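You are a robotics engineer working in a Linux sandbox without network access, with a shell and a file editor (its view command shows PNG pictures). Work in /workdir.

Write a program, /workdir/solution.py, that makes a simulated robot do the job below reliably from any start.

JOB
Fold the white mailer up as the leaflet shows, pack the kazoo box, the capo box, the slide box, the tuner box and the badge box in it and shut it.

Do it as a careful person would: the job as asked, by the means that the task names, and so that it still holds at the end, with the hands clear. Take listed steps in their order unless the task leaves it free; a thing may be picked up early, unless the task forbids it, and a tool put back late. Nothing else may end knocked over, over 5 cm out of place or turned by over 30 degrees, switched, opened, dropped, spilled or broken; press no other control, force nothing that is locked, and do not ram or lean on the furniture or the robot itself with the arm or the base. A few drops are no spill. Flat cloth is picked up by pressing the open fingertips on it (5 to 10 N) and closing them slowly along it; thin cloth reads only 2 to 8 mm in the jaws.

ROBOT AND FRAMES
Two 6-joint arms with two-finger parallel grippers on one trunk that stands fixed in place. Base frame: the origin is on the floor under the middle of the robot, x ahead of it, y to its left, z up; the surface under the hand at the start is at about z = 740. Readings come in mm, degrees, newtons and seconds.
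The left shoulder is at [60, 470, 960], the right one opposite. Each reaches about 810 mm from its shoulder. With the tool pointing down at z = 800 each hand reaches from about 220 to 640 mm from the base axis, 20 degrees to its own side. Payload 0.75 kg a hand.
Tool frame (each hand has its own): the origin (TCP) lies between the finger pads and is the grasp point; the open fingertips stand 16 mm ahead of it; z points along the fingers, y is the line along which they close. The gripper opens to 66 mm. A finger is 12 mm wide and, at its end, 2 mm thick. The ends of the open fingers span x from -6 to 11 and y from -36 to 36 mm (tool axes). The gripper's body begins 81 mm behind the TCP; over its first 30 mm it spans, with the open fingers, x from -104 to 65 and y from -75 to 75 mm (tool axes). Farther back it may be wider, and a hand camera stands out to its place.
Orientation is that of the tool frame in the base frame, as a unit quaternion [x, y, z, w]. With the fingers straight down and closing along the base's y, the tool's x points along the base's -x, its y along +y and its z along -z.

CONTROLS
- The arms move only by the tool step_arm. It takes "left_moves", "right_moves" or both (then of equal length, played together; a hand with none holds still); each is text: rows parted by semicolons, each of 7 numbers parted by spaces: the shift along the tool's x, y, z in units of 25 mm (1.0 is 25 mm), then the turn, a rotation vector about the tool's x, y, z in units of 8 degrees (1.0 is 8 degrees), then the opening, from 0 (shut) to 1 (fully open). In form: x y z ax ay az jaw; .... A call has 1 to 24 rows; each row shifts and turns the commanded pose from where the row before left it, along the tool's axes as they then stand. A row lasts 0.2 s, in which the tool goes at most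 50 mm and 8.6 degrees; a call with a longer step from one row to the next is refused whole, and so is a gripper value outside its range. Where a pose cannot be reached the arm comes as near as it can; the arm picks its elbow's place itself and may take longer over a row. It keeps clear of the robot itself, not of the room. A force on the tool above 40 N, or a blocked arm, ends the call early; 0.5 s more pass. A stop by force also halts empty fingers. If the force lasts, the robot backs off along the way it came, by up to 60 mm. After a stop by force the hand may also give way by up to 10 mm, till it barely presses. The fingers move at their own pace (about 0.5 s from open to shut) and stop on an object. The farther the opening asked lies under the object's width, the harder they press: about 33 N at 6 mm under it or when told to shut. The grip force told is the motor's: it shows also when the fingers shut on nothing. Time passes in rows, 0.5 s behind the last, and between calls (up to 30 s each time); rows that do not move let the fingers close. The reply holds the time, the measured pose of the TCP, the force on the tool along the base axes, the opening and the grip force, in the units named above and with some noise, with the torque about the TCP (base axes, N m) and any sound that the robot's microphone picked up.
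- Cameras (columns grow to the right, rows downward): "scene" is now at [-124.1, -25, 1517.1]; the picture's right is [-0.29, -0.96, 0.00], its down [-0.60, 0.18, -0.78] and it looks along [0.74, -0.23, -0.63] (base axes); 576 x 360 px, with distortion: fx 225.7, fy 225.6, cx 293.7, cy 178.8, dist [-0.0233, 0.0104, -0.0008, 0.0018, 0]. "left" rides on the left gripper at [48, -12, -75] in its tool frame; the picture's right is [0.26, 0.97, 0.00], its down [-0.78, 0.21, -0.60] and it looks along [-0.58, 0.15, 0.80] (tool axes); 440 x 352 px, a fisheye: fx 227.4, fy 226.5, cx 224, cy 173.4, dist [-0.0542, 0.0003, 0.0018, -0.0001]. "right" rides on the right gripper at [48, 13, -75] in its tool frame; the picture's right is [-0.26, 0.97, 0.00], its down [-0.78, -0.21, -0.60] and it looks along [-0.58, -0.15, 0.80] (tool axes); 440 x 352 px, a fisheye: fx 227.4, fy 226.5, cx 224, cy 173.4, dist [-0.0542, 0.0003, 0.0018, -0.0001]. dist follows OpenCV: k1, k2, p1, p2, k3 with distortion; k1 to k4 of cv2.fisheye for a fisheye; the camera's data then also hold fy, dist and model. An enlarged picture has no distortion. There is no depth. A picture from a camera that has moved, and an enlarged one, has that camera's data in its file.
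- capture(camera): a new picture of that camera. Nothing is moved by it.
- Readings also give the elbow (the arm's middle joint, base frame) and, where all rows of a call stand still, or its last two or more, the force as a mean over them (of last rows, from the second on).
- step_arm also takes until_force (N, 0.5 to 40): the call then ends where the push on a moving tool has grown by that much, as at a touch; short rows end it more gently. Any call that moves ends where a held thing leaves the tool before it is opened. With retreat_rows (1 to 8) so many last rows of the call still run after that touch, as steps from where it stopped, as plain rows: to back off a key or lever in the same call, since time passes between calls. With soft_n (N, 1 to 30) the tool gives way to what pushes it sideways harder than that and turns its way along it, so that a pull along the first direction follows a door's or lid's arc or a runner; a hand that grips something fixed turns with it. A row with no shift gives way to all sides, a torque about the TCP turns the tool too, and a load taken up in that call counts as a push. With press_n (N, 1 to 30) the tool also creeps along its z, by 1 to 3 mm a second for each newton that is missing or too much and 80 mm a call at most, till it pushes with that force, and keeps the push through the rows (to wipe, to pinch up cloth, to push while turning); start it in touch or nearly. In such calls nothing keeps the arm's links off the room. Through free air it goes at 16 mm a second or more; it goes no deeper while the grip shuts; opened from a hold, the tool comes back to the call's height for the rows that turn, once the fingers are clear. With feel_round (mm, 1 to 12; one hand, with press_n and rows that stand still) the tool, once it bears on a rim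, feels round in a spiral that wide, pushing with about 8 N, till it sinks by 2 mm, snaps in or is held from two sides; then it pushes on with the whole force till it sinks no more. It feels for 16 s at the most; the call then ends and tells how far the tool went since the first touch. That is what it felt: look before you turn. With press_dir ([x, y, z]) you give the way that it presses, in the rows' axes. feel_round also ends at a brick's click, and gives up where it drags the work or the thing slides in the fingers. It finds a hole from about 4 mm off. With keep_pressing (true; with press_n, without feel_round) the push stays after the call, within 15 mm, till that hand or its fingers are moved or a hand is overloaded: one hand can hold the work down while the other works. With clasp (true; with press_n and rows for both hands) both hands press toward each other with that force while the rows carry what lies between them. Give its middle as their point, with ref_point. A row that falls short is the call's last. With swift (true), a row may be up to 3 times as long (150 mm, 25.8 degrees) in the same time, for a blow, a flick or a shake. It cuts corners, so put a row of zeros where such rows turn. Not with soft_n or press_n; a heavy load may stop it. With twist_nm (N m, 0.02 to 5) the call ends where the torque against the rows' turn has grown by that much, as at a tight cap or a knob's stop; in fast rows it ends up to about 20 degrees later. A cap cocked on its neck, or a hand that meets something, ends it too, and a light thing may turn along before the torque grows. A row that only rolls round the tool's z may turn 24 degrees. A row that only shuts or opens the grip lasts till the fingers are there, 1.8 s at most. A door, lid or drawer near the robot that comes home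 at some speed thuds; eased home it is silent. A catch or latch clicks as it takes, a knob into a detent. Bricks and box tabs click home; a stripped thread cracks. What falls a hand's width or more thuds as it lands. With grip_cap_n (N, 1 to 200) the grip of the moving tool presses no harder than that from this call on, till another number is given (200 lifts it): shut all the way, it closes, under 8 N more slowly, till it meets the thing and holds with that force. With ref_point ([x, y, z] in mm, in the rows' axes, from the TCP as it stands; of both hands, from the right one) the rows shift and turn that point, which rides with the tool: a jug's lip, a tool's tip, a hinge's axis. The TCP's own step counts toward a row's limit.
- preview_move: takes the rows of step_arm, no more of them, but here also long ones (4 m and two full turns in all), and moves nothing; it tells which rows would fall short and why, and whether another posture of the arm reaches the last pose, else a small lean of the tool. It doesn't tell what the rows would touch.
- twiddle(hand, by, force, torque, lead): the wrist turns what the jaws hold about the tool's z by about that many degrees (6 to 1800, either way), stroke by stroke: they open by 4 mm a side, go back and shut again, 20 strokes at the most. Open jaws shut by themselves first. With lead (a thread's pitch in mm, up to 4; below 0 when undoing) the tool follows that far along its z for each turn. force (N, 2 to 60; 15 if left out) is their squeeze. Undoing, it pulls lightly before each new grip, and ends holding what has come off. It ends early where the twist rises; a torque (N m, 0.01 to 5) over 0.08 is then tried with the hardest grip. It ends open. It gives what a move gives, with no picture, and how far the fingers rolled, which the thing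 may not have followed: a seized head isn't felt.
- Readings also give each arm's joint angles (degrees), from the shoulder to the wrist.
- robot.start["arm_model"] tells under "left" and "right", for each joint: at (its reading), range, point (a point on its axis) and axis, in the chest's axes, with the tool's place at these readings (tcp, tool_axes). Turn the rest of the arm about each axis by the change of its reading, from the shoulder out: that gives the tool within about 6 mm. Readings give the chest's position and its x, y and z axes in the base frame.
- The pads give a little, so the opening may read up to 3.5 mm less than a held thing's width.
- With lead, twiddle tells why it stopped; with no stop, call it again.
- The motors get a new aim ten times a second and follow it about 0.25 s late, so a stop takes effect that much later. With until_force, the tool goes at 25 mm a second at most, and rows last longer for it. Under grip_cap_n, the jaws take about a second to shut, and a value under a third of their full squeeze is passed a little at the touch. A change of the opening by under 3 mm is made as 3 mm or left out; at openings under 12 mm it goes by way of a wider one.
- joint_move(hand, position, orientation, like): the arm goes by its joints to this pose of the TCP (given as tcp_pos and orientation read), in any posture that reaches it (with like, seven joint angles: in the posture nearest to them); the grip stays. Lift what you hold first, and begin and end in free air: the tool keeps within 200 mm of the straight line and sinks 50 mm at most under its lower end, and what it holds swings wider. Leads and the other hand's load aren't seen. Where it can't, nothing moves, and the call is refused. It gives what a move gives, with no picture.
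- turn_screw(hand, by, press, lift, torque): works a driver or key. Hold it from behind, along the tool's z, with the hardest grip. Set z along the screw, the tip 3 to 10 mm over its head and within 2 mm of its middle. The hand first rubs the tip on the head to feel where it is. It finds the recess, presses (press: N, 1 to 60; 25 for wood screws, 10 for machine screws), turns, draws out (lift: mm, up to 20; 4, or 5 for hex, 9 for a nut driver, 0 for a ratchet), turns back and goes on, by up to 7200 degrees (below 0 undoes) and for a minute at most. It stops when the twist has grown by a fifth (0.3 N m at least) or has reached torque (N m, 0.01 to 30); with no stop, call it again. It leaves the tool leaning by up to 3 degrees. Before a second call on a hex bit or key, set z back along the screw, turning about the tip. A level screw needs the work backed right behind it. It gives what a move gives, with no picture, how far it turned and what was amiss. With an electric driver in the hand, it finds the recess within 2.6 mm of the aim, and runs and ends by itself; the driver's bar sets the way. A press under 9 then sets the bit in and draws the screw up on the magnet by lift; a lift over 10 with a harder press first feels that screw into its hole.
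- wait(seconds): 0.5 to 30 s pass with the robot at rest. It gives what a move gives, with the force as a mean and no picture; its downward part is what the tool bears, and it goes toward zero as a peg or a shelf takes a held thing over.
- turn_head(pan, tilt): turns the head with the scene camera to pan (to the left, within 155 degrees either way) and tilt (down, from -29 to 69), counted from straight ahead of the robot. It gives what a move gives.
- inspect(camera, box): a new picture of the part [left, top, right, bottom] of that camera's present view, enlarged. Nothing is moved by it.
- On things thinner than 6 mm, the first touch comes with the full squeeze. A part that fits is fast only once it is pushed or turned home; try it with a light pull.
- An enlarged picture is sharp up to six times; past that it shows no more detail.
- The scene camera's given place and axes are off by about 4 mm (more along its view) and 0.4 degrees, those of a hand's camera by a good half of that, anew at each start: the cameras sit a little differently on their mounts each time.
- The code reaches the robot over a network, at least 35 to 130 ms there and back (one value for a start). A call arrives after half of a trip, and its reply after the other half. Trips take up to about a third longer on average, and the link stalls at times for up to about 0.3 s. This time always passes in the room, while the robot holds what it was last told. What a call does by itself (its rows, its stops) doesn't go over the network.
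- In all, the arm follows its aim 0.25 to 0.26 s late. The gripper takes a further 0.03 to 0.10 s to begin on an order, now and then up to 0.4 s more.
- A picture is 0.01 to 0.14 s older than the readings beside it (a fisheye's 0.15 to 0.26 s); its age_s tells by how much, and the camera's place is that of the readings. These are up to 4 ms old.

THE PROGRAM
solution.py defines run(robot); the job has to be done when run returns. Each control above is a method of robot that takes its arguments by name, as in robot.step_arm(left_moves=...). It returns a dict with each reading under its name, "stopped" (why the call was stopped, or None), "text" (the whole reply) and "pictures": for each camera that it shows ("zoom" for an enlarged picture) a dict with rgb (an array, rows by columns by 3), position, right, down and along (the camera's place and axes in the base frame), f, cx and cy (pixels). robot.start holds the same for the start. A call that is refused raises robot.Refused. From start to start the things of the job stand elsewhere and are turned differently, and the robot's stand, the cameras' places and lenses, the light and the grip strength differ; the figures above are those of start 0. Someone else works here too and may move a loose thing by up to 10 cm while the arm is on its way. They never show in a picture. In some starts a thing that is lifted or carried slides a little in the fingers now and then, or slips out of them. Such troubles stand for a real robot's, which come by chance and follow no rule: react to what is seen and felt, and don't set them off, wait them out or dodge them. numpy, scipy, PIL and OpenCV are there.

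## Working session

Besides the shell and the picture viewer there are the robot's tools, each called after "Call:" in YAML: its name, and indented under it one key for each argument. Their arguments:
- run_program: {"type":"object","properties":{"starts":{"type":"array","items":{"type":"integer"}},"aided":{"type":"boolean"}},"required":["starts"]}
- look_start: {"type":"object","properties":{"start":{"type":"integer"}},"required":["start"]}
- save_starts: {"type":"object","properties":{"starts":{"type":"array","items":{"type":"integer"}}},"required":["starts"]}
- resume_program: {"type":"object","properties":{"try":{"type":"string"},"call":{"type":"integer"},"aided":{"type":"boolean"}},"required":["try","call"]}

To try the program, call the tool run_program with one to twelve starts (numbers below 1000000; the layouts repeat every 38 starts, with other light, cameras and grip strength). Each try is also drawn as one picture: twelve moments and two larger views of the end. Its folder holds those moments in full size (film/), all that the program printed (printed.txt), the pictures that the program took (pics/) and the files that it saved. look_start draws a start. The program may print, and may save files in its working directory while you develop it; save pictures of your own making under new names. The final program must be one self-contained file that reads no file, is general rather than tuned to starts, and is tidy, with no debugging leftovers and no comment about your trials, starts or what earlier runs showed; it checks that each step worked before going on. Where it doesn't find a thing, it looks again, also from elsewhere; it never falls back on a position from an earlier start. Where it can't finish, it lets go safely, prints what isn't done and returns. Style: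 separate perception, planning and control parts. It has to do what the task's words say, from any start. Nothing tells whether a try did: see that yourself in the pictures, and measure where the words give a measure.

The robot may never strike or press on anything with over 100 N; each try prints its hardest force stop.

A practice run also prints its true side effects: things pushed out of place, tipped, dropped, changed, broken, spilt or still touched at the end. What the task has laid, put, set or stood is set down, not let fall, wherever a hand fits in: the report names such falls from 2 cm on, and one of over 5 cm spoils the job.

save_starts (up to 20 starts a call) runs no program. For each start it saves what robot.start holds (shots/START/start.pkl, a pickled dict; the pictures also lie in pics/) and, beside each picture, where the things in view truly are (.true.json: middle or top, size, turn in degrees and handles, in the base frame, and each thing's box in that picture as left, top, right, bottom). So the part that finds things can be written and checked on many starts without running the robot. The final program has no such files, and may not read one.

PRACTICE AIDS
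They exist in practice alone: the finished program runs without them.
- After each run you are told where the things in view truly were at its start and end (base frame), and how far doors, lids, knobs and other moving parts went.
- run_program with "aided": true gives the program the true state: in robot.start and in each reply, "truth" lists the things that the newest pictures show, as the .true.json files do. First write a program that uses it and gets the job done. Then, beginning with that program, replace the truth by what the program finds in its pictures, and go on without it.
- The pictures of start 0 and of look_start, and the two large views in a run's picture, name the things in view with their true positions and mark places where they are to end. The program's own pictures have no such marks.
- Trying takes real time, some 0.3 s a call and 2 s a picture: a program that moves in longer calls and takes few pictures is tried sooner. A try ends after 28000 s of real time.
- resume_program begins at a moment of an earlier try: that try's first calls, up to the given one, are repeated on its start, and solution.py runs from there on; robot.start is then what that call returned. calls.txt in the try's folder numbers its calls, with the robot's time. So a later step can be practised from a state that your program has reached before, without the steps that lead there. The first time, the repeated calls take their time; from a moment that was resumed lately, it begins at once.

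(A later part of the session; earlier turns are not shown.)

View /workdir/view/a.png

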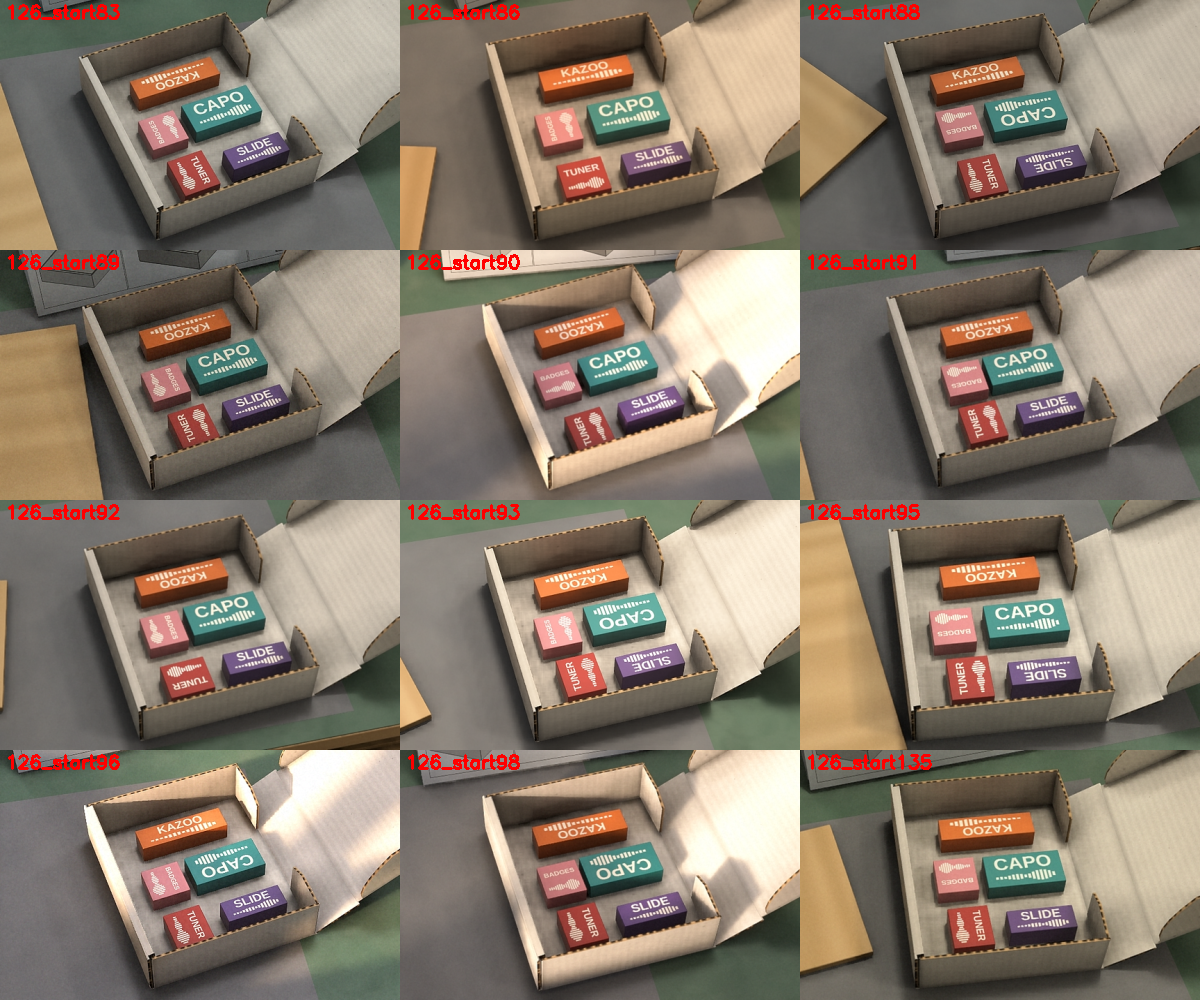

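Call:
run_program:
  starts: [99,101,102,103,104,105,106,107,108,109,110,111]

```text
start 99: the program ran to its end; ended at 1744 s after 997 calls; force stops 0; side effects: none; picture: runs/127_start99/film.png
truly, at the start (base frame, mm): white mailer middle [380.0, -294.0, 741.0], turned -161.0 degrees; kazoo box middle [344.0, 259.0, 760.0], turned 2.0 degrees; white mailer inside top [380.0, -295.0, 743.0], turned -161.0 degrees; capo box middle [342.0, 186.0, 759.0], turned -5.0 degrees; slide box middle [341.0, 113.0, 761.0], turned 4.0 degrees; tuner box middle [296.0, 37.0, 760.0], turned -4.0 degrees; badge box middle [384.0, 35.0, 758.0], turned 3.0 degrees; white mailer front wall middle [341.0, -182.0, 741.0], turned to -0.0 degrees (shut 90.0, open 0.0); white mailer wall top middle [332.0, -154.0, 741.0], turned to -0.0 degrees (shut 90.0, open 0.0); white mailer inner wall middle [322.0, -126.0, 741.0], turned to -0.0 degrees (shut 90.0, open 0.0); white mailer left front ear middle [467.0, -139.0, 741.0], turned to -0.0 degrees (shut 90.0, open 0.0); white mailer left side middle [506.0, -250.0, 741.0], turned to 0.0 degrees (shut 90.0, open 0.0); white mailer right front ear middle [216.0, -226.0, 741.0], turned to -0.0 degrees (shut 90.0, open 0.0); order board middle [342.0, 141.0, 744.0], turned -1.0 degrees; white mailer right side middle [254.0, -337.0, 741.0], turned to 0.0 degrees (shut 90.0, open 0.0); white mailer back wall middle [418.0, -406.0, 741.0], turned to -0.0 degrees (shut 90.0, open 0.0)
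truly, at the end (base frame, mm): white mailer middle [404.0, -216.0, 741.0], turned 178.0 degrees; white mailer inside top [404.0, -218.0, 743.0], turned 178.0 degrees; slide box middle [341.0, -254.0, 755.0], turned -91.0 degrees; tuner box middle [342.0, -183.0, 754.0], turned -2.0 degrees; badge box middle [410.0, -181.0, 752.0], turned 178.0 degrees; white mailer back wall middle [401.0, -307.0, 768.0], turned to 90.3 degrees (shut 90.0, open 0.0); white mailer lid middle [403.0, -221.0, 792.0], turned to 91.4 degrees (shut 90.0, open 0.0); white mailer right lid wing middle [301.0, -214.0, 771.0], turned to 88.0 degrees (shut 90.0, open 0.0); white mailer right side middle [297.0, -212.0, 768.0], turned to 89.4 degrees (shut 90.0, open 0.0)
truly, parts that move: white mailer front wall turns from 90 (shut) to 0 (open) degrees: -0 at the start, -0 to 90.7 on the way, 89.5 at the end; white mailer wall top turns from 90 (shut) to 0 (open) degrees: -0 at the start, -0.1 to 97.3 on the way, 80.6 at the end; white mailer inner wall turns from 90 (shut) to 0 (open) degrees: -0 at the start, -0 to 109.6 on the way, 98.5 at the end; white mailer left front ear turns from 90 (shut) to 0 (open) degrees: -0 at the start, -17.8 to 123.6 on the way, 89.6 at the end; white mailer left side turns from 90 (shut) to 0 (open) degrees: 0 at the start, 0 to 144.8 on the way, 89.4 at the end; white mailer right front ear turns from 90 (shut) to 0 (open) degrees: -0 at the start, -29 to 138.1 on the way, 89.6 at the end; white mailer right side turns from 90 (shut) to 0 (open) degrees: 0 at the start, 0 to 149.7 on the way, 89.4 at the end; white mailer back wall turns from 90 (shut) to 0 (open) degrees: -0 at the start, -0.4 to 90.5 on the way, 90.3 at the end
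The mailer is folded, packed and shut.

start 101: the program ran to its end; ended at 3226 s after 1783 calls; force stops 5, the hardest at 41 N; side effects: none; picture: runs/127_start101/film.png
truly, at the start (base frame, mm): white mailer middle [349.0, -208.0, 741.0], turned 169.0 degrees; kazoo box middle [514.0, 144.0, 760.0], turned -80.0 degrees; white mailer inside top [349.0, -210.0, 743.0], turned 169.0 degrees; capo box middle [442.0, 136.0, 759.0], turned -87.0 degrees; slide box middle [369.0, 127.0, 761.0], turned -78.0 degrees; tuner box middle [288.0, 162.0, 760.0], turned -86.0 degrees; badge box middle [298.0, 74.0, 758.0], turned -79.0 degrees; order board middle [397.0, 130.0, 744.0], turned -83.0 degrees; white mailer front wall middle [372.0, -92.0, 741.0], turned to -0.0 degrees (shut 90.0, open 0.0); white mailer wall top middle [378.0, -63.0, 741.0], turned to -0.0 degrees (shut 90.0, open 0.0); white mailer inner wall middle [384.0, -34.0, 741.0], turned to -0.0 degrees (shut 90.0, open 0.0); white mailer right front ear middle [242.0, -67.0, 741.0], turned to -0.0 degrees (shut 90.0, open 0.0); white mailer right side middle [218.0, -182.0, 741.0], turned to 0.0 degrees (shut 90.0, open 0.0); white mailer left front ear middle [503.0, -120.0, 741.0], turned to -0.0 degrees (shut 90.0, open 0.0); white mailer left side middle [479.0, -235.0, 741.0], turned to 0.0 degrees (shut 90.0, open 0.0); white mailer back wall middle [325.0, -324.0, 741.0], turned to -0.0 degrees (shut 90.0, open 0.0)
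truly, at the end (base frame, mm): white mailer middle [437.0, -90.0, 741.0], turned 173.0 degrees; kazoo box middle [516.0, -83.0, 754.0], turned 98.0 degrees; white mailer inside top [437.0, -92.0, 743.0], turned 173.0 degrees; capo box middle [438.0, -121.0, 753.0], turned 86.0 degrees; slide box middle [361.0, -114.0, 755.0], turned 86.0 degrees; tuner box middle [373.0, -40.0, 754.0], turned 174.0 degrees; badge box middle [437.0, -41.0, 752.0], turned -93.0 degrees; white mailer lid flap middle [413.0, -280.0, 950.0], turned to 68.2 degrees (shut 90.0, open 0.0); white mailer right lid wing middle [311.0, -227.0, 868.0], turned to 74.3 degrees (shut 90.0, open 0.0); white mailer lid middle [416.0, -257.0, 856.0], turned to 19.7 degrees (shut 90.0, open 0.0); white mailer left lid wing middle [519.0, -253.0, 868.0], turned to 91.5 degrees (shut 90.0, open 0.0)
truly, parts that move: white mailer front wall turns from 90 (shut) to 0 (open) degrees: -0 at the start, -0 to 91.2 on the way, 89.5 at the end; white mailer wall top turns from 90 (shut) to 0 (open) degrees: -0 at the start, -0.1 to 97.2 on the way, 82.3 at the end; white mailer inner wall turns from 90 (shut) to 0 (open) degrees: -0 at the start, -0 to 109.3 on the way, 96.9 at the end; white mailer right front ear turns from 90 (shut) to 0 (open) degrees: -0 at the start, -25.6 to 129.9 on the way, 89.7 at the end; white mailer right side turns from 90 (shut) to 0 (open) degrees: 0 at the start, 0 to 148.4 on the way, 88.8 at the end; white mailer left front ear turns from 90 (shut) to 0 (open) degrees: -0 at the start, -38.8 to 149.9 on the way, 89.6 at the end; white mailer left side turns from 90 (shut) to 0 (open) degrees: 0 at the start, 0 to 148.6 on the way, 88.8 at the end; white mailer back wall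 turns from 90 (shut) to 0 (open) degrees: -0 at the start, -0.8 to 91.3 on the way, 90.6 at the end
Setback: the near wall stands at -1 degrees only.
Setback: the near wall stands at -1 degrees only.
Setback: the near wall stands at -0 degrees only.
Setback: the far wing stands at 0 degrees only.
Setback: the far wing stands at 1 degrees only.
Setback: the near wing stands at -1 degrees only.
Setback: the near wing stands at -0 degrees only.
Setback: the near wing stands at -1 degrees only.
Setback: the near wing stands at -0 degrees only.
Setback: the near wing stands at 0 degrees only.
Setback: the flap stands at 0 degrees only.
Setback: stopped in row 1 (right hand): the force on the tool passed its limit at 40 N (the reading.
Setback: the lid has not come over.
Setback: the lid has not come over.
Setback: the lid has not come over.
Setback: the lid has not come over.
Setback: the lid has not come over.
Setback: the lid has not come over.
Setback: the lid has not come over.
Setback: stopped in row 1 (right hand): the force on the tool passed its limit at 40 N (the reading.
Setback: the lid has not come over.
Setback: stopped in row 1 (right hand): the force on the tool passed its limit at 40 N (the reading.
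Setback: the lid has not come over.
Setback: stopped in row 1 (right hand): the force on the tool passed its limit at 41 N (the reading.
Setback: stopped in row 1 (right hand): the force on the tool passed its limit at 40 N (the reading.
Stopping: one attempt after the other has failed. Not done: lid.

start 102: the program ran to its end; ended at 1943 s after 1076 calls; force stops 1, the hardest at 47 N; side effects: none; picture: runs/127_start102/film.png
truly, at the start (base frame, mm): white mailer middle [312.0, -149.0, 741.0], turned -178.0 degrees; kazoo box middle [351.0, 340.0, 760.0], turned 0.0 degrees; white mailer inside top [312.0, -151.0, 743.0], turned -178.0 degrees; capo box middle [347.0, 267.0, 759.0], turned -7.0 degrees; slide box middle [344.0, 194.0, 761.0], turned 2.0 degrees; tuner box middle [296.0, 119.0, 760.0], turned -6.0 degrees; badge box middle [383.0, 115.0, 758.0], turned 1.0 degrees; order board middle [345.0, 222.0, 744.0], turned -3.0 degrees; white mailer front wall middle [307.0, -31.0, 741.0], turned to -0.0 degrees (shut 90.0, open 0.0); white mailer wall top middle [306.0, -1.0, 741.0], turned to -0.0 degrees (shut 90.0, open 0.0); white mailer inner wall middle [304.0, 28.0, 741.0], turned to -0.0 degrees (shut 90.0, open 0.0); white mailer left front ear middle [440.0, -26.0, 741.0], turned to -0.0 degrees (shut 90.0, open 0.0); white mailer left side middle [445.0, -143.0, 741.0], turned to 0.0 degrees (shut 90.0, open 0.0); white mailer right front ear middle [174.0, -38.0, 741.0], turned to -0.0 degrees (shut 90.0, open 0.0); white mailer right side middle [179.0, -155.0, 741.0], turned to 0.0 degrees (shut 90.0, open 0.0); white mailer back wall middle [317.0, -267.0, 741.0], turned to -0.0 degrees (shut 90.0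, open 0.0)
truly, at the end (base frame, mm): badge box middle [473.0, -101.0, 752.0], turned -177.0 degrees
truly, parts that move: white mailer front wall turns from 90 (shut) to 0 (open) degrees: -0 at the start, -0 to 90.6 on the way, 89.5 at the end; white mailer wall top turns from 90 (shut) to 0 (open) degrees: -0 at the start, -0.1 to 97.3 on the way, 81.2 at the end; white mailer inner wall turns from 90 (shut) to 0 (open) degrees: -0 at the start, -0.1 to 109.3 on the way, 98 at the end; white mailer left front ear turns from 90 (shut) to 0 (open) degrees: -0 at the start, -29.6 to 137.8 on the way, 89.6 at the end; white mailer left side turns from 90 (shut) to 0 (open) degrees: 0 at the start, 0 to 147 on the way, 89.4 at the end; white mailer right front ear turns from 90 (shut) to 0 (open) degrees: -0 at the start, -26 to 130.8 on the way, 89.6 at the end; white mailer right side turns from 90 (shut) to 0 (open) degrees: 0 at the start, 0 to 147 on the way, 89.4 at the end; white mailer back wall turns from 90 (shut) to 0 (open) degrees: -0 at the start, -0.8 to 90.5 on the way, 90.2 at the end
The mailer is folded, packed and shut.

start 103: the program ran to its end; ended at 1914 s after 1066 calls; force stops 1, the hardest at 40 N; side effects: none; picture: runs/127_start103/film.png
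truly, at the start (base frame, mm): white mailer middle [321.0, -344.0, 741.0], turned -141.0 degrees; kazoo box middle [455.0, -13.0, 760.0], turned -104.0 degrees; white mailer inside top [322.0, -345.0, 743.0], turned -141.0 degrees; capo box middle [385.0, 8.0, 759.0], turned -111.0 degrees; slide box middle [315.0, 30.0, 761.0], turned -102.0 degrees; tuner box middle [255.0, 95.0, 760.0], turned -110.0 degrees; badge box middle [229.0, 11.0, 758.0], turned -103.0 degrees; order board middle [342.0, 22.0, 744.0], turned -107.0 degrees; white mailer left front ear middle [351.0, -169.0, 741.0], turned to -0.0 degrees (shut 90.0, open 0.0); white mailer left side middle [424.0, -260.0, 741.0], turned to 0.0 degrees (shut 90.0, open 0.0); white mailer front wall middle [246.0, -251.0, 741.0], turned to -0.0 degrees (shut 90.0, open 0.0); white mailer back wall middle [395.0, -436.0, 741.0], turned to -0.0 degrees (shut 90.0, open 0.0); white mailer wall top middle [228.0, -228.0, 741.0], turned to -0.0 degrees (shut 90.0, open 0.0); white mailer inner wall middle [209.0, -205.0, 741.0], turned to -0.0 degrees (shut 90.0, open 0.0); white mailer left back ear middle [498.0, -352.0, 741.0], turned to 0.0 degrees (shut 90.0, open 0.0); white mailer right side middle [217.0, -427.0, 741.0], turned to 0.0 degrees (shut 90.0, open 0.0)
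truly, at the end (base frame, mm): white mailer inside top [391.0, -211.0, 743.0], turned 176.0 degrees; tuner box middle [331.0, -173.0, 754.0], turned -3.0 degrees; badge box middle [398.0, -171.0, 752.0], turned 176.0 degrees; white mailer back wall middle [385.0, -301.0, 768.0], turned to 90.2 degrees (shut 90.0, open 0.0); white mailer lid middle [391.0, -215.0, 791.0], turned to 92.0 degrees (shut 90.0, open 0.0); white mailer right lid wing middle [290.0, -206.0, 770.0], turned to 93.2 degrees (shut 90.0, open 0.0); white mailer right side middle [285.0, -203.0, 768.0], turned to 89.5 degrees (shut 90.0, open 0.0)
truly, parts that move: white mailer left front ear turns from 90 (shut) to 0 (open) degrees: -0 at the start, -21.2 to 131.6 on the way, 89.6 at the end; white mailer left side turns from 90 (shut) to 0 (open) degrees: 0 at the start, 0 to 145.7 on the way, 89.5 at the end; white mailer front wall turns from 90 (shut) to 0 (open) degrees: -0 at the start, -0 to 90.7 on the way, 89.5 at the end; white mailer back wall turns from 90 (shut) to 0 (open) degrees: -0 at the start, -2.1 to 90.5 on the way, 90.2 at the end; white mailer wall top turns from 90 (shut) to 0 (open) degrees: -0 at the start, -0.1 to 97.3 on the way, 80.6 at the end; white mailer inner wall turns from 90 (shut) to 0 (open) degrees: -0 at the start, -0.1 to 109.1 on the way, 98.5 at the end; white mailer left back ear turns from 90 (shut) to 0 (open) degrees: 0 at the start, -21.5 to 128 on the way, 89.7 at the end; white mailer right side turns from 90 (shut) to 0 (open) degrees: 0 at the start, 0 to 148.9 on the way, 89.5 at the end
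Setback: stopped in row 4 (left hand): the force on the tool passed its limit at 40 N (the readings.
Setback: the kazoo box has been moved.
The mailer is folded, packed and shut.

start 104: the program ran to its end; ended at 1849 s after 1103 calls; force stops 3, the hardest at 40 N; side effects: none; picture: runs/127_start104/film.png
truly, at the start (base frame, mm): white mailer middle [433.0, -254.0, 741.0], turned -152.0 degrees; kazoo box middle [398.0, 72.0, 760.0], turned -162.0 degrees; white mailer inside top [433.0, -256.0, 743.0], turned -152.0 degrees; capo box middle [378.0, 142.0, 759.0], turned -169.0 degrees; slide box middle [359.0, 213.0, 761.0], turned -160.0 degrees; tuner box middle [381.0, 299.0, 760.0], turned -168.0 degrees; badge box middle [296.0, 275.0, 758.0], turned -161.0 degrees; white mailer inner wall middle [348.0, -98.0, 741.0], turned to -0.0 degrees (shut 90.0, open 0.0); white mailer wall top middle [362.0, -124.0, 741.0], turned to -0.0 degrees (shut 90.0, open 0.0); white mailer front wall middle [376.0, -150.0, 741.0], turned to -0.0 degrees (shut 90.0, open 0.0); white mailer right front ear middle [260.0, -214.0, 741.0], turned to -0.0 degrees (shut 90.0, open 0.0); order board middle [366.0, 186.0, 744.0], turned -165.0 degrees; white mailer left front ear middle [494.0, -88.0, 741.0], turned to -0.0 degrees (shut 90.0, open 0.0); white mailer right side middle [315.0, -318.0, 741.0], turned to 0.0 degrees (shut 90.0, open 0.0); white mailer left side middle [550.0, -191.0, 741.0], turned to 0.0 degrees (shut 90.0, open 0.0)
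truly, at the end (base frame, mm): white mailer inside top [423.0, -197.0, 743.0], turned -178.0 degrees; badge box middle [424.0, -157.0, 752.0], turned 3.0 degrees; white mailer right back ear middle [349.0, -287.0, 768.0], turned to 89.8 degrees (shut 90.0, open 0.0); white mailer back wall middle [426.0, -287.0, 768.0], turned to 90.2 degrees (shut 90.0, open 0.0); white mailer right lid wing middle [322.0, -202.0, 770.0], turned to 93.8 degrees (shut 90.0, open 0.0); white mailer right side middle [316.0, -200.0, 768.0], turned to 89.4 degrees (shut 90.0, open 0.0); white mailer left back ear middle [504.0, -280.0, 768.0], turned to 89.8 degrees (shut 90.0, open 0.0)
truly, parts that move: white mailer inner wall turns from 90 (shut) to 0 (open) degrees: -0 at the start, -0 to 109.6 on the way, 98.4 at the end; white mailer wall top turns from 90 (shut) to 0 (open) degrees: -0 at the start, -0.1 to 97.2 on the way, 80.8 at the end; white mailer front wall turns from 90 (shut) to 0 (open) degrees: -0 at the start, -0 to 91.3 on the way, 89.5 at the end; white mailer right front ear turns from 90 (shut) to 0 (open) degrees: -0 at the start, -17.8 to 121.9 on the way, 89.6 at the end; white mailer left front ear turns from 90 (shut) to 0 (open) degrees: -0 at the start, -26.2 to 137.3 on the way, 89.6 at the end; white mailer right side turns from 90 (shut) to 0 (open) degrees: 0 at the start, 0 to 143.2 on the way, 89.4 at the end; white mailer left side turns from 90 (shut) to 0 (open) degrees: 0 at the start, 0 to 145 on the way, 89.4 at the end; white mailer right back ear turns from 90 (shut) to 0 (open) degrees: 0 at the start, -17.7 to 125.7 on the way, 89.8 at the end
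Setback: the near wall stands at 17 degrees only.
The mailer is folded, packed and shut.

start 105: the program ran to its end; ended at 2184 s after 1217 calls; force stops 0; side effects: none; picture: runs/127_start105/film.png
truly, at the start (base frame, mm): white mailer middle [386.0, -308.0, 741.0], turned -175.0 degrees; kazoo box middle [505.0, 46.0, 760.0], turned -157.0 degrees; white mailer inside top [386.0, -310.0, 743.0], turned -175.0 degrees; capo box middle [480.0, 115.0, 759.0], turned -164.0 degrees; slide box middle [454.0, 183.0, 761.0], turned -155.0 degrees; tuner box middle [469.0, 271.0, 760.0], turned -163.0 degrees; badge box middle [386.0, 240.0, 758.0], turned -156.0 degrees; order board middle [464.0, 157.0, 744.0], turned -160.0 degrees; white mailer inner wall middle [372.0, -131.0, 741.0], turned to -0.0 degrees (shut 90.0, open 0.0); white mailer right front ear middle [244.0, -201.0, 741.0], turned to -0.0 degrees (shut 90.0, open 0.0); white mailer wall top middle [375.0, -160.0, 741.0], turned to -0.0 degrees (shut 90.0, open 0.0); white mailer front wall middle [377.0, -190.0, 741.0], turned to -0.0 degrees (shut 90.0, open 0.0); white mailer right side middle [254.0, -319.0, 741.0], turned to 0.0 degrees (shut 90.0, open 0.0); white mailer left front ear middle [510.0, -180.0, 741.0], turned to -0.0 degrees (shut 90.0, open 0.0); orange cloth middle [707.0, 194.0, 757.0], its own corners [[682.0, 292.0, 741.0], [716.0, 218.0, 741.0], [794.0, 106.0, 741.0], [621.0, 185.0, 741.0]], 29% lying open
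truly, at the end (base frame, mm): badge box middle [466.0, -133.0, 752.0], turned 93.0 degrees; white mailer back wall middle [468.0, -265.0, 768.0], turned to 87.7 degrees (shut 90.0, open 0.0)
truly, parts that move: white mailer inner wall turns from 90 (shut) to 0 (open) degrees: -0 at the start, -0.1 to 109.6 on the way, 99.2 at the end; white mailer right front ear turns from 90 (shut) to 0 (open) degrees: -0 at the start, -27 to 129.7 on the way, 89.6 at the end; white mailer wall top turns from 90 (shut) to 0 (open) degrees: -0 at the start, -0.1 to 96.9 on the way, 79.9 at the end; white mailer front wall turns from 90 (shut) to 0 (open) degrees: -0 at the start, -0 to 90.7 on the way, 89.6 at the end; white mailer right side turns from 90 (shut) to 0 (open) degrees: 0 at the start, 0 to 148.5 on the way, 89.5 at the end; white mailer left front ear turns from 90 (shut) to 0 (open) degrees: -0 at the start, -26.1 to 130.5 on the way, 89.6 at the end; white mailer left side turns from 90 (shut) to 0 (open) degrees: 0 at the start, 0 to 147.4 on the way, 89.5 at the end; white mailer right lid wing turns from 90 (shut) to 0 (open) degrees: 0 at the start, 0 to 168.8 on the way, 90.3 at the end
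Setback: the near wall stands at 2 degrees only.
Setback: the front wall stands at 57 degrees only.
Setback: the front wall stands at 59 degrees only.
Setback: the slide box has been moved.
The mailer is folded, packed and shut.

start 106: the program ran to its end; ended at 2116 s after 1207 calls; force stops 1, the hardest at 44 N; side effects: none; picture: runs/127_start106/film.png
truly, at the start (base frame, mm): white mailer middle [336.0, -130.0, 741.0], turned 150.0 degrees; kazoo box middle [463.0, 219.0, 760.0], turned -89.0 degrees; white mailer inside top [335.0, -132.0, 743.0], turned 150.0 degrees; capo box middle [390.0, 222.0, 759.0], turned -96.0 degrees; slide box middle [317.0, 225.0, 761.0], turned -87.0 degrees; tuner box middle [242.0, 272.0, 760.0], turned -95.0 degrees; badge box middle [238.0, 184.0, 758.0], turned -88.0 degrees; order board middle [345.0, 224.0, 744.0], turned -92.0 degrees; white mailer right side middle [220.0, -64.0, 741.0], turned to 0.0 degrees (shut 90.0, open 0.0); white mailer right front ear middle [278.0, 38.0, 741.0], turned to -0.0 degrees (shut 90.0, open 0.0); white mailer front wall middle [394.0, -27.0, 741.0], turned to -0.0 degrees (shut 90.0, open 0.0); orange cloth middle [607.0, 244.0, 757.0], its own corners [[582.0, 342.0, 741.0], [616.0, 268.0, 741.0], [694.0, 156.0, 741.0], [521.0, 235.0, 741.0]], 29% lying open; white mailer wall top middle [409.0, -1.0, 741.0], turned to -0.0 degrees (shut 90.0, open 0.0); white mailer inner wall middle [423.0, 24.0, 741.0], turned to -0.0 degrees (shut 90.0, open 0.0); white mailer right back ear middle [162.0, -167.0, 741.0], turned to 0.0 degrees (shut 90.0, open 0.0); white mailer back wall middle [277.0, -233.0, 741.0], turned to -0.0 degrees (shut 90.0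, open 0.0)
truly, at the end (base frame, mm): white mailer inside top [399.0, -224.0, 743.0], turned 178.0 degrees; badge box middle [405.0, -188.0, 752.0], turned 88.0 degrees; white mailer back wall middle [396.0, -314.0, 768.0], turned to 90.3 degrees (shut 90.0, open 0.0); white mailer lid middle [398.0, -227.0, 791.0], turned to 91.7 degrees (shut 90.0, open 0.0); white mailer right lid wing middle [296.0, -222.0, 771.0], turned to 88.0 degrees (shut 90.0, open 0.0); white mailer right side middle [292.0, -220.0, 768.0], turned to 89.4 degrees (shut 90.0, open 0.0); order board middle [345.0, 224.0, 744.0], turned -92.0 degrees
truly, parts that move: white mailer right side turns from 90 (shut) to 0 (open) degrees: 0 at the start, 0 to 149.4 on the way, 89.4 at the end; white mailer right front ear turns from 90 (shut) to 0 (open) degrees: -0 at the start, -37 to 143.7 on the way, 89.6 at the end; white mailer front wall turns from 90 (shut) to 0 (open) degrees: -0 at the start, -0 to 90.6 on the way, 89.6 at the end; white mailer wall top turns from 90 (shut) to 0 (open) degrees: -0 at the start, -0.1 to 97 on the way, 79.7 at the end; white mailer inner wall turns from 90 (shut) to 0 (open) degrees: -0 at the start, -0.1 to 111.3 on the way, 99.4 at the end; white mailer right back ear turns from 90 (shut) to 0 (open) degrees: 0 at the start, -37.3 to 137.5 on the way, 89.8 at the end; white mailer back wall turns from 90 (shut) to 0 (open) degrees: -0 at the start, -1.1 to 90.5 on the way, 90.3 at the end; white mailer left side turns from 90 (shut) to 0 (open) degrees: 0 at the start, 0 to 144.3 on the way, 89.4 at the end
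Setback: the far wall stands at 10 degrees only.
Setback: the front wall stands at 49 degrees only.
Setback: stopped in row 7 (right hand): the force on the tool passed its limit at 44 N (the reading.
Setback: the capo box has been moved.
The mailer is folded, packed and shut.

start 107: the program ran to its end; ended at 1904 s after 1060 calls; force stops 3, the hardest at 46 N; side effects: none; picture: runs/127_start107/film.png
truly, at the start (base frame, mm): white mailer middle [405.0, -344.0, 741.0], turned 154.0 degrees; kazoo box middle [415.0, -50.0, 760.0], turned -174.0 degrees; white mailer inside top [405.0, -345.0, 743.0], turned 154.0 degrees; capo box middle [412.0, 23.0, 759.0], turned 179.0 degrees; slide box middle [408.0, 96.0, 761.0], turned -172.0 degrees; tuner box middle [449.0, 175.0, 760.0], turned 180.0 degrees; badge box middle [361.0, 171.0, 758.0], turned -173.0 degrees; order board middle [410.0, 68.0, 744.0], turned -177.0 degrees; white mailer right front ear middle [337.0, -180.0, 741.0], turned to -0.0 degrees (shut 90.0, open 0.0); white mailer right side middle [286.0, -285.0, 741.0], turned to 0.0 degrees (shut 90.0, open 0.0); white mailer front wall middle [457.0, -237.0, 741.0], turned to -0.0 degrees (shut 90.0, open 0.0); white mailer wall top middle [470.0, -210.0, 741.0], turned to -0.0 degrees (shut 90.0, open 0.0); white mailer inner wall middle [483.0, -184.0, 741.0], turned to -0.0 degrees (shut 90.0, open 0.0); white mailer right back ear middle [234.0, -391.0, 741.0], turned to 0.0 degrees (shut 90.0, open 0.0); orange cloth middle [657.0, 144.0, 757.0], its own corners [[632.0, 241.0, 741.0], [666.0, 168.0, 741.0], [744.0, 56.0, 741.0], [571.0, 135.0, 741.0]], 29% lying open; white mailer back wall middle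 [353.0, -450.0, 741.0], turned to -0.0 degrees (shut 90.0, open 0.0)
truly, at the end (base frame, mm): white mailer inside top [401.0, -216.0, 743.0], turned 179.0 degrees; badge box middle [407.0, -178.0, 752.0], turned -1.0 degrees; white mailer back wall middle [399.0, -306.0, 768.0], turned to 90.2 degrees (shut 90.0, open 0.0); white mailer lid middle [401.0, -219.0, 791.0], turned to 91.8 degrees (shut 90.0, open 0.0); white mailer right lid wing middle [300.0, -213.0, 771.0], turned to 91.4 degrees (shut 90.0, open 0.0); white mailer right side middle [295.0, -211.0, 768.0], turned to 89.4 degrees (shut 90.0, open 0.0)
truly, parts that move: white mailer right front ear turns from 90 (shut) to 0 (open) degrees: -0 at the start, -23.3 to 131.4 on the way, 89.6 at the end; white mailer right side turns from 90 (shut) to 0 (open) degrees: 0 at the start, 0 to 146.2 on the way, 89.4 at the end; white mailer front wall turns from 90 (shut) to 0 (open) degrees: -0 at the start, -0 to 90.7 on the way, 89.6 at the end; white mailer wall top turns from 90 (shut) to 0 (open) degrees: -0 at the start, -0.1 to 96.9 on the way, 79.8 at the end; white mailer inner wall turns from 90 (shut) to 0 (open) degrees: -0 at the start, -0 to 109.5 on the way, 99.3 at the end; white mailer right back ear turns from 90 (shut) to 0 (open) degrees: 0 at the start, -23.4 to 122.4 on the way, 89.8 at the end; white mailer back wall turns from 90 (shut) to 0 (open) degrees: -0 at the start, -0.7 to 90.5 on the way, 90.2 at the end; white mailer left front ear turns from 90 (shut) to 0 (open) degrees: -0 at the start, -16.4 to 123.8 on the way, 89.6 at the end
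Setback: the far wing stands at 2 degrees only.
Setback: the tuner box is not held.
The mailer is folded, packed and shut.

start 108: the program ran to its end; ended at 1929 s after 1107 calls; force stops 1, the hardest at 42 N; side effects: none; picture: runs/127_start108/film.png
truly, at the start (base frame, mm): white mailer middle [520.0, -248.0, 741.0], turned 175.0 degrees; kazoo box middle [542.0, 63.0, 760.0], turned -172.0 degrees; white mailer inside top [520.0, -250.0, 743.0], turned 175.0 degrees; capo box middle [536.0, 135.0, 759.0], turned -179.0 degrees; slide box middle [530.0, 208.0, 761.0], turned -170.0 degrees; tuner box middle [568.0, 289.0, 760.0], turned -178.0 degrees; badge box middle [480.0, 281.0, 758.0], turned -171.0 degrees; white mailer right front ear middle [399.0, -118.0, 741.0], turned to -0.0 degrees (shut 90.0, open 0.0); white mailer right side middle [387.0, -235.0, 741.0], turned to 0.0 degrees (shut 90.0, open 0.0); white mailer front wall middle [531.0, -130.0, 741.0], turned to -0.0 degrees (shut 90.0, open 0.0); white mailer wall top middle [534.0, -100.0, 741.0], turned to -0.0 degrees (shut 90.0, open 0.0); white mailer inner wall middle [537.0, -71.0, 741.0], turned to -0.0 degrees (shut 90.0, open 0.0); order board middle [532.0, 180.0, 744.0], turned -175.0 degrees; white mailer right back ear middle [376.0, -352.0, 741.0], turned to 0.0 degrees (shut 90.0, open 0.0); white mailer back wall middle [509.0, -366.0, 741.0], turned to -0.0 degrees (shut 90.0, open 0.0); white mailer left front ear middle [663.0, -143.0, 741.0], turned to -0.0 degrees (shut 90.0, open 0.0)
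truly, at the end (base frame, mm): badge box middle [460.0, -142.0, 752.0], turned 4.0 degrees; white mailer back wall middle [468.0, -271.0, 768.0], turned to 87.7 degrees (shut 90.0, open 0.0)
truly, parts that move: white mailer right front ear turns from 90 (shut) to 0 (open) degrees: -0 at the start, -22.4 to 129.8 on the way, 89.6 at the end; white mailer right side turns from 90 (shut) to 0 (open) degrees: 0 at the start, 0 to 147.1 on the way, 89.5 at the end; white mailer front wall turns from 90 (shut) to 0 (open) degrees: -0 at the start, -0 to 90.7 on the way, 89.5 at the end; white mailer wall top turns from 90 (shut) to 0 (open) degrees: -0 at the start, -0.1 to 97.3 on the way, 80.5 at the end; white mailer inner wall turns from 90 (shut) to 0 (open) degrees: -0 at the start, -0.1 to 109 on the way, 98.7 at the end; white mailer right back ear turns from 90 (shut) to 0 (open) degrees: 0 at the start, -22.6 to 126.1 on the way, 89.5 at the end; white mailer back wall turns from 90 (shut) to 0 (open) degrees: -0 at the start, -0.9 to 90.5 on the way, 87.7 at the end; white mailer left front ear turns from 90 (shut) to 0 (open) degrees: -0 at the start, -32.3 to 142.3 on the way, 89.6 at the end
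Setback: the near wall stands at 1 degrees only.
The mailer is folded, packed and shut.

start 109: the program ran to its end; ended at 1934 s after 1119 calls; force stops 1, the hardest at 40 N; side effects: none; picture: runs/127_start109/film.png
truly, at the start (base frame, mm): white mailer middle [459.0, -188.0, 741.0], turned 167.0 degrees; kazoo box middle [374.0, 260.0, 760.0], turned 93.0 degrees; white mailer inside top [459.0, -189.0, 743.0], turned 167.0 degrees; capo box middle [447.0, 260.0, 759.0], turned 86.0 degrees; slide box middle [520.0, 260.0, 761.0], turned 95.0 degrees; tuner box middle [597.0, 215.0, 760.0], turned 87.0 degrees; badge box middle [597.0, 303.0, 758.0], turned 94.0 degrees; order board middle [492.0, 260.0, 744.0], turned 90.0 degrees; white mailer right front ear middle [357.0, -43.0, 741.0], turned to -0.0 degrees (shut 90.0, open 0.0); white mailer right side middle [330.0, -157.0, 741.0], turned to 0.0 degrees (shut 90.0, open 0.0); white mailer front wall middle [487.0, -73.0, 741.0], turned to -0.0 degrees (shut 90.0, open 0.0); white mailer wall top middle [494.0, -43.0, 741.0], turned to -0.0 degrees (shut 90.0, open 0.0); white mailer right back ear middle [303.0, -271.0, 741.0], turned to 0.0 degrees (shut 90.0, open 0.0); white mailer inner wall middle [500.0, -15.0, 741.0], turned to -0.0 degrees (shut 90.0, open 0.0); orange cloth middle [757.0, 344.0, 757.0], its own corners [[733.0, 441.0, 741.0], [766.0, 367.0, 741.0], [844.0, 256.0, 741.0], [671.0, 335.0, 741.0]], 29% lying open; white mailer back wall middle [432.0, -303.0, 741.0], turned to -0.0 degrees (shut 90.0, open 0.0)
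truly, at the end (base frame, mm): white mailer inside top [436.0, -137.0, 743.0], turned -170.0 degrees; badge box middle [434.0, -94.0, 752.0], turned -80.0 degrees
truly, parts that move: white mailer right front ear turns from 90 (shut) to 0 (open) degrees: -0 at the start, -24.3 to 130.8 on the way, 89.6 at the end; white mailer right side turns from 90 (shut) to 0 (open) degrees: 0 at the start, 0 to 147.6 on the way, 89.4 at the end; white mailer front wall turns from 90 (shut) to 0 (open) degrees: -0 at the start, -0 to 90.6 on the way, 89.5 at the end; white mailer wall top turns from 90 (shut) to 0 (open) degrees: -0 at the start, -0.1 to 97.3 on the way, 80.7 at the end; white mailer right back ear turns from 90 (shut) to 0 (open) degrees: 0 at the start, -24.5 to 129.6 on the way, 89.8 at the end; white mailer inner wall turns from 90 (shut) to 0 (open) degrees: -0 at the start, -0.1 to 109.8 on the way, 98.4 at the end; white mailer back wall turns from 90 (shut) to 0 (open) degrees: -0 at the start, -0.7 to 90.5 on the way, 90.3 at the end; white mailer right lid wing turns from 90 (shut) to 0 (open) degrees: 0 at the start, 0 to 165.5 on the way, 88 at the end
Setback: stopped in row 3 (right hand): the force on the tool passed its limit at 40 N (the reading.
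The mailer is folded, packed and shut.

start 110: the program ran to its end; ended at 2044 s after 1153 calls; force stops 1, the hardest at 40 N; side effects: none; picture: runs/127_start110/film.png
truly, at the start (base frame, mm): white mailer middle [464.0, -205.0, 741.0], turned -161.0 degrees; kazoo box middle [573.0, 97.0, 760.0], turned -167.0 degrees; white mailer inside top [465.0, -206.0, 743.0], turned -161.0 degrees; capo box middle [561.0, 169.0, 759.0], turned -174.0 degrees; slide box middle [548.0, 240.0, 761.0], turned -165.0 degrees; tuner box middle [578.0, 324.0, 760.0], turned -173.0 degrees; badge box middle [492.0, 309.0, 758.0], turned -166.0 degrees; white mailer inner wall middle [407.0, -37.0, 741.0], turned to -0.0 degrees (shut 90.0, open 0.0); white mailer wall top middle [416.0, -65.0, 741.0], turned to -0.0 degrees (shut 90.0, open 0.0); white mailer front wall middle [426.0, -93.0, 741.0], turned to -0.0 degrees (shut 90.0, open 0.0); white mailer right front ear middle [300.0, -136.0, 741.0], turned to -0.0 degrees (shut 90.0, open 0.0); white mailer right side middle [338.0, -248.0, 741.0], turned to 0.0 degrees (shut 90.0, open 0.0); white mailer left front ear middle [552.0, -51.0, 741.0], turned to -0.0 degrees (shut 90.0, open 0.0); white mailer left side middle [590.0, -162.0, 741.0], turned to 0.0 degrees (shut 90.0, open 0.0); white mailer back wall middle [502.0, -317.0, 741.0], turned to -0.0 degrees (shut 90.0, open 0.0); white mailer right back ear middle [376.0, -359.0, 741.0], turned to 0.0 degrees (shut 90.0, open 0.0)
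truly, at the end (base frame, mm): badge box middle [467.0, -103.0, 752.0], turned 11.0 degrees
truly, parts that move: white mailer inner wall turns from 90 (shut) to 0 (open) degrees: -0 at the start, -0 to 106.6 on the way, 98.3 at the end; white mailer wall top turns from 90 (shut) to 0 (open) degrees: -0 at the start, -0.1 to 97.4 on the way, 80.8 at the end; white mailer front wall turns from 90 (shut) to 0 (open) degrees: -0 at the start, -0 to 90.6 on the way, 89.5 at the end; white mailer right front ear turns from 90 (shut) to 0 (open) degrees: -0 at the start, -28.8 to 136.1 on the way, 89.6 at the end; white mailer right side turns from 90 (shut) to 0 (open) degrees: 0 at the start, 0 to 149.3 on the way, 89.6 at the end; white mailer left front ear turns from 90 (shut) to 0 (open) degrees: -0 at the start, -16.5 to 125.6 on the way, 89.6 at the end; white mailer left side turns from 90 (shut) to 0 (open) degrees: 0 at the start, 0 to 143.7 on the way, 89.6 at the end; white mailer back wall turns from 90 (shut) to 0 (open) degrees: -0 at the start, -0.4 to 90.5 on the way, 87.7 at the end
Setback: the near wall stands at 0 degrees only.
Setback: stopped in row 1 (right hand): the force on the tool passed its limit at 40 N (the reading.
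The mailer is folded, packed and shut.

start 111: the program ran to its end; ended at 1897 s after 1046 calls; force stops 0; side effects: none; picture: runs/127_start111/film.png
truly, at the start (base frame, mm): white mailer middle [469.0, -269.0, 741.0], turned 173.0 degrees; kazoo box middle [449.0, 287.0, 760.0], turned -1.0 degrees; white mailer inside top [469.0, -270.0, 743.0], turned 173.0 degrees; capo box middle [444.0, 214.0, 759.0], turned -8.0 degrees; slide box middle [439.0, 141.0, 761.0], turned 1.0 degrees; tuner box middle [390.0, 68.0, 760.0], turned -7.0 degrees; badge box middle [478.0, 61.0, 758.0], turned 0.0 degrees; order board middle [441.0, 169.0, 744.0], turned -4.0 degrees; white mailer right front ear middle [351.0, -137.0, 741.0], turned to -0.0 degrees (shut 90.0, open 0.0); white mailer right side middle [337.0, -253.0, 741.0], turned to 0.0 degrees (shut 90.0, open 0.0); white mailer front wall middle [483.0, -151.0, 741.0], turned to -0.0 degrees (shut 90.0, open 0.0); white mailer wall top middle [487.0, -122.0, 741.0], turned to -0.0 degrees (shut 90.0, open 0.0); white mailer inner wall middle [490.0, -92.0, 741.0], turned to -0.0 degrees (shut 90.0, open 0.0); white mailer right back ear middle [324.0, -370.0, 741.0], turned to 0.0 degrees (shut 90.0, open 0.0); white mailer back wall middle [456.0, -386.0, 741.0], turned to -0.0 degrees (shut 90.0, open 0.0); white mailer left front ear middle [615.0, -167.0, 741.0], turned to -0.0 degrees (shut 90.0, open 0.0)
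truly, at the end (base frame, mm): white mailer middle [450.0, -144.0, 741.0], turned 176.0 degrees; kazoo box middle [515.0, -151.0, 754.0], turned -93.0 degrees; slide box middle [383.0, -183.0, 755.0], turned -94.0 degrees; tuner box middle [392.0, -105.0, 754.0], turned 86.0 degrees; badge box middle [459.0, -107.0, 752.0], turned -94.0 degrees; white mailer back wall middle [444.0, -236.0, 768.0], turned to 87.7 degrees (shut 90.0, open 0.0)
truly, parts that move: white mailer right front ear turns from 90 (shut) to 0 (open) degrees: -0 at the start, -26.5 to 134 on the way, 89.6 at the end; white mailer right side turns from 90 (shut) to 0 (open) degrees: 0 at the start, 0 to 148.3 on the way, 89.5 at the end; white mailer front wall turns from 90 (shut) to 0 (open) degrees: -0 at the start, -0 to 90.6 on the way, 89.5 at the end; white mailer wall top turns from 90 (shut) to 0 (open) degrees: -0 at the start, -0 to 97.3 on the way, 80.1 at the end; white mailer inner wall turns from 90 (shut) to 0 (open) degrees: -0 at the start, -0.1 to 102.3 on the way, 99 at the end; white mailer right back ear turns from 90 (shut) to 0 (open) degrees: 0 at the start, -26.7 to 127.7 on the way, 89.5 at the end; white mailer back wall turns from 90 (shut) to 0 (open) degrees: -0 at the start, -1.2 to 90.5 on the way, 87.7 at the end; white mailer left front ear turns from 90 (shut) to 0 (open) degrees: -0 at the start, -13.2 to 113 on the way, 89.6 at the end
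Setback: the capo box does not lie in its slot.
The mailer is folded, packed and shut.
```

```bash
cd /workdir; cat tools/sh.py; wc -l runs/127_start101/calls.txt; grep -n -i "stop" runs/127_start101/calls.txt | head; sed -n 1,3p runs/127_start101/calls.txt | cut -c1-250; ls runs/127_start101/pics | grep png | sort -n | awk -F_ '$1>1150' | tr '\n' ' ' | sed 's/.png//g; s/_zoom//g' | cut -c1-1800
```

```text
"""sh.py RUN call call ...: montage of the pictures taken at (or first after) these calls"""
from S import *
D=glob.glob(f'/workdir/runs/{sys.argv[1]}*')[0]+'/'; m=picmap(D); ims=[]
for c in sys.argv[2:]:
    k=min(k for k in m if k>=int(c)); im=cv2.resize(cv2.imread(m[k]),(576,360)); cv2.putText(im,str(k),(5,20),0,.6,(0,255,255),2); ims.append(im)
n=2 if len(ims)<=4 else 3
while len(ims)%n: ims.append(ims[0]*0)
im=np.vstack([np.hstack(ims[i:i+n]) for i in range(0,len(ims),n)])
cv2.imwrite('/workdir/view/a.png',im if n==2 else cv2.resize(im,None,fx=.85,fy=.85,interpolation=cv2.INTER_AREA))
1783 runs/127_start101/calls.txt
1 2.5 s joint_move
2 3.7 s step_arm
3 4.5 s joint_move
1151 1179 1180 1181 1182 1183 1184 1185 1188_left 1192_left 1208 1209 1210 1211 1212 1215_right 1217_right 1224 1225 1234 1235 1236 1237 1238 1239 1240 1243_left 1247_left 1260 1261 1262 1263 1265_right 1267_right 1274 1275 1284 1285 1286 1287 1288 1289 1292_left 1296_left 1309 1310 1311 1313_right 1317_right 1323 1324 1332 1333 1334 1335 1336 1339_right 1343_right 1349 1350 1358 1359 1360 1361 1364_right 1368_right 1373 1374 1383 1384 1385 1386 1387 1388 1389 1392 1393 1413 1414 1417 1418 1433 1434 1441 1442 1445 1446 1460 1461 1469 1470 1473 1474 1488 1489 1496 1497 1500 1501 1517 1518 1526 1527 1530 1531 1542 1543 1547 1548 1564 1565 1572 1573 1576 1577 1588 1589 1594 1595 1612 1613 1620 1621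 1624 1625 1641 1642 1649 1650 1653 1654 1665 1666 1671 1672 1691 1692 1695 1696 1704 1705 1711 1712 1725 1726 1733 1734 1738 1739 1756 1757 1760 1761 1776 1777 1784 1785 1788 1789 1798 1799 1803 1804 1823 1824 1827 1828 1838 1839 1843 1844 
```

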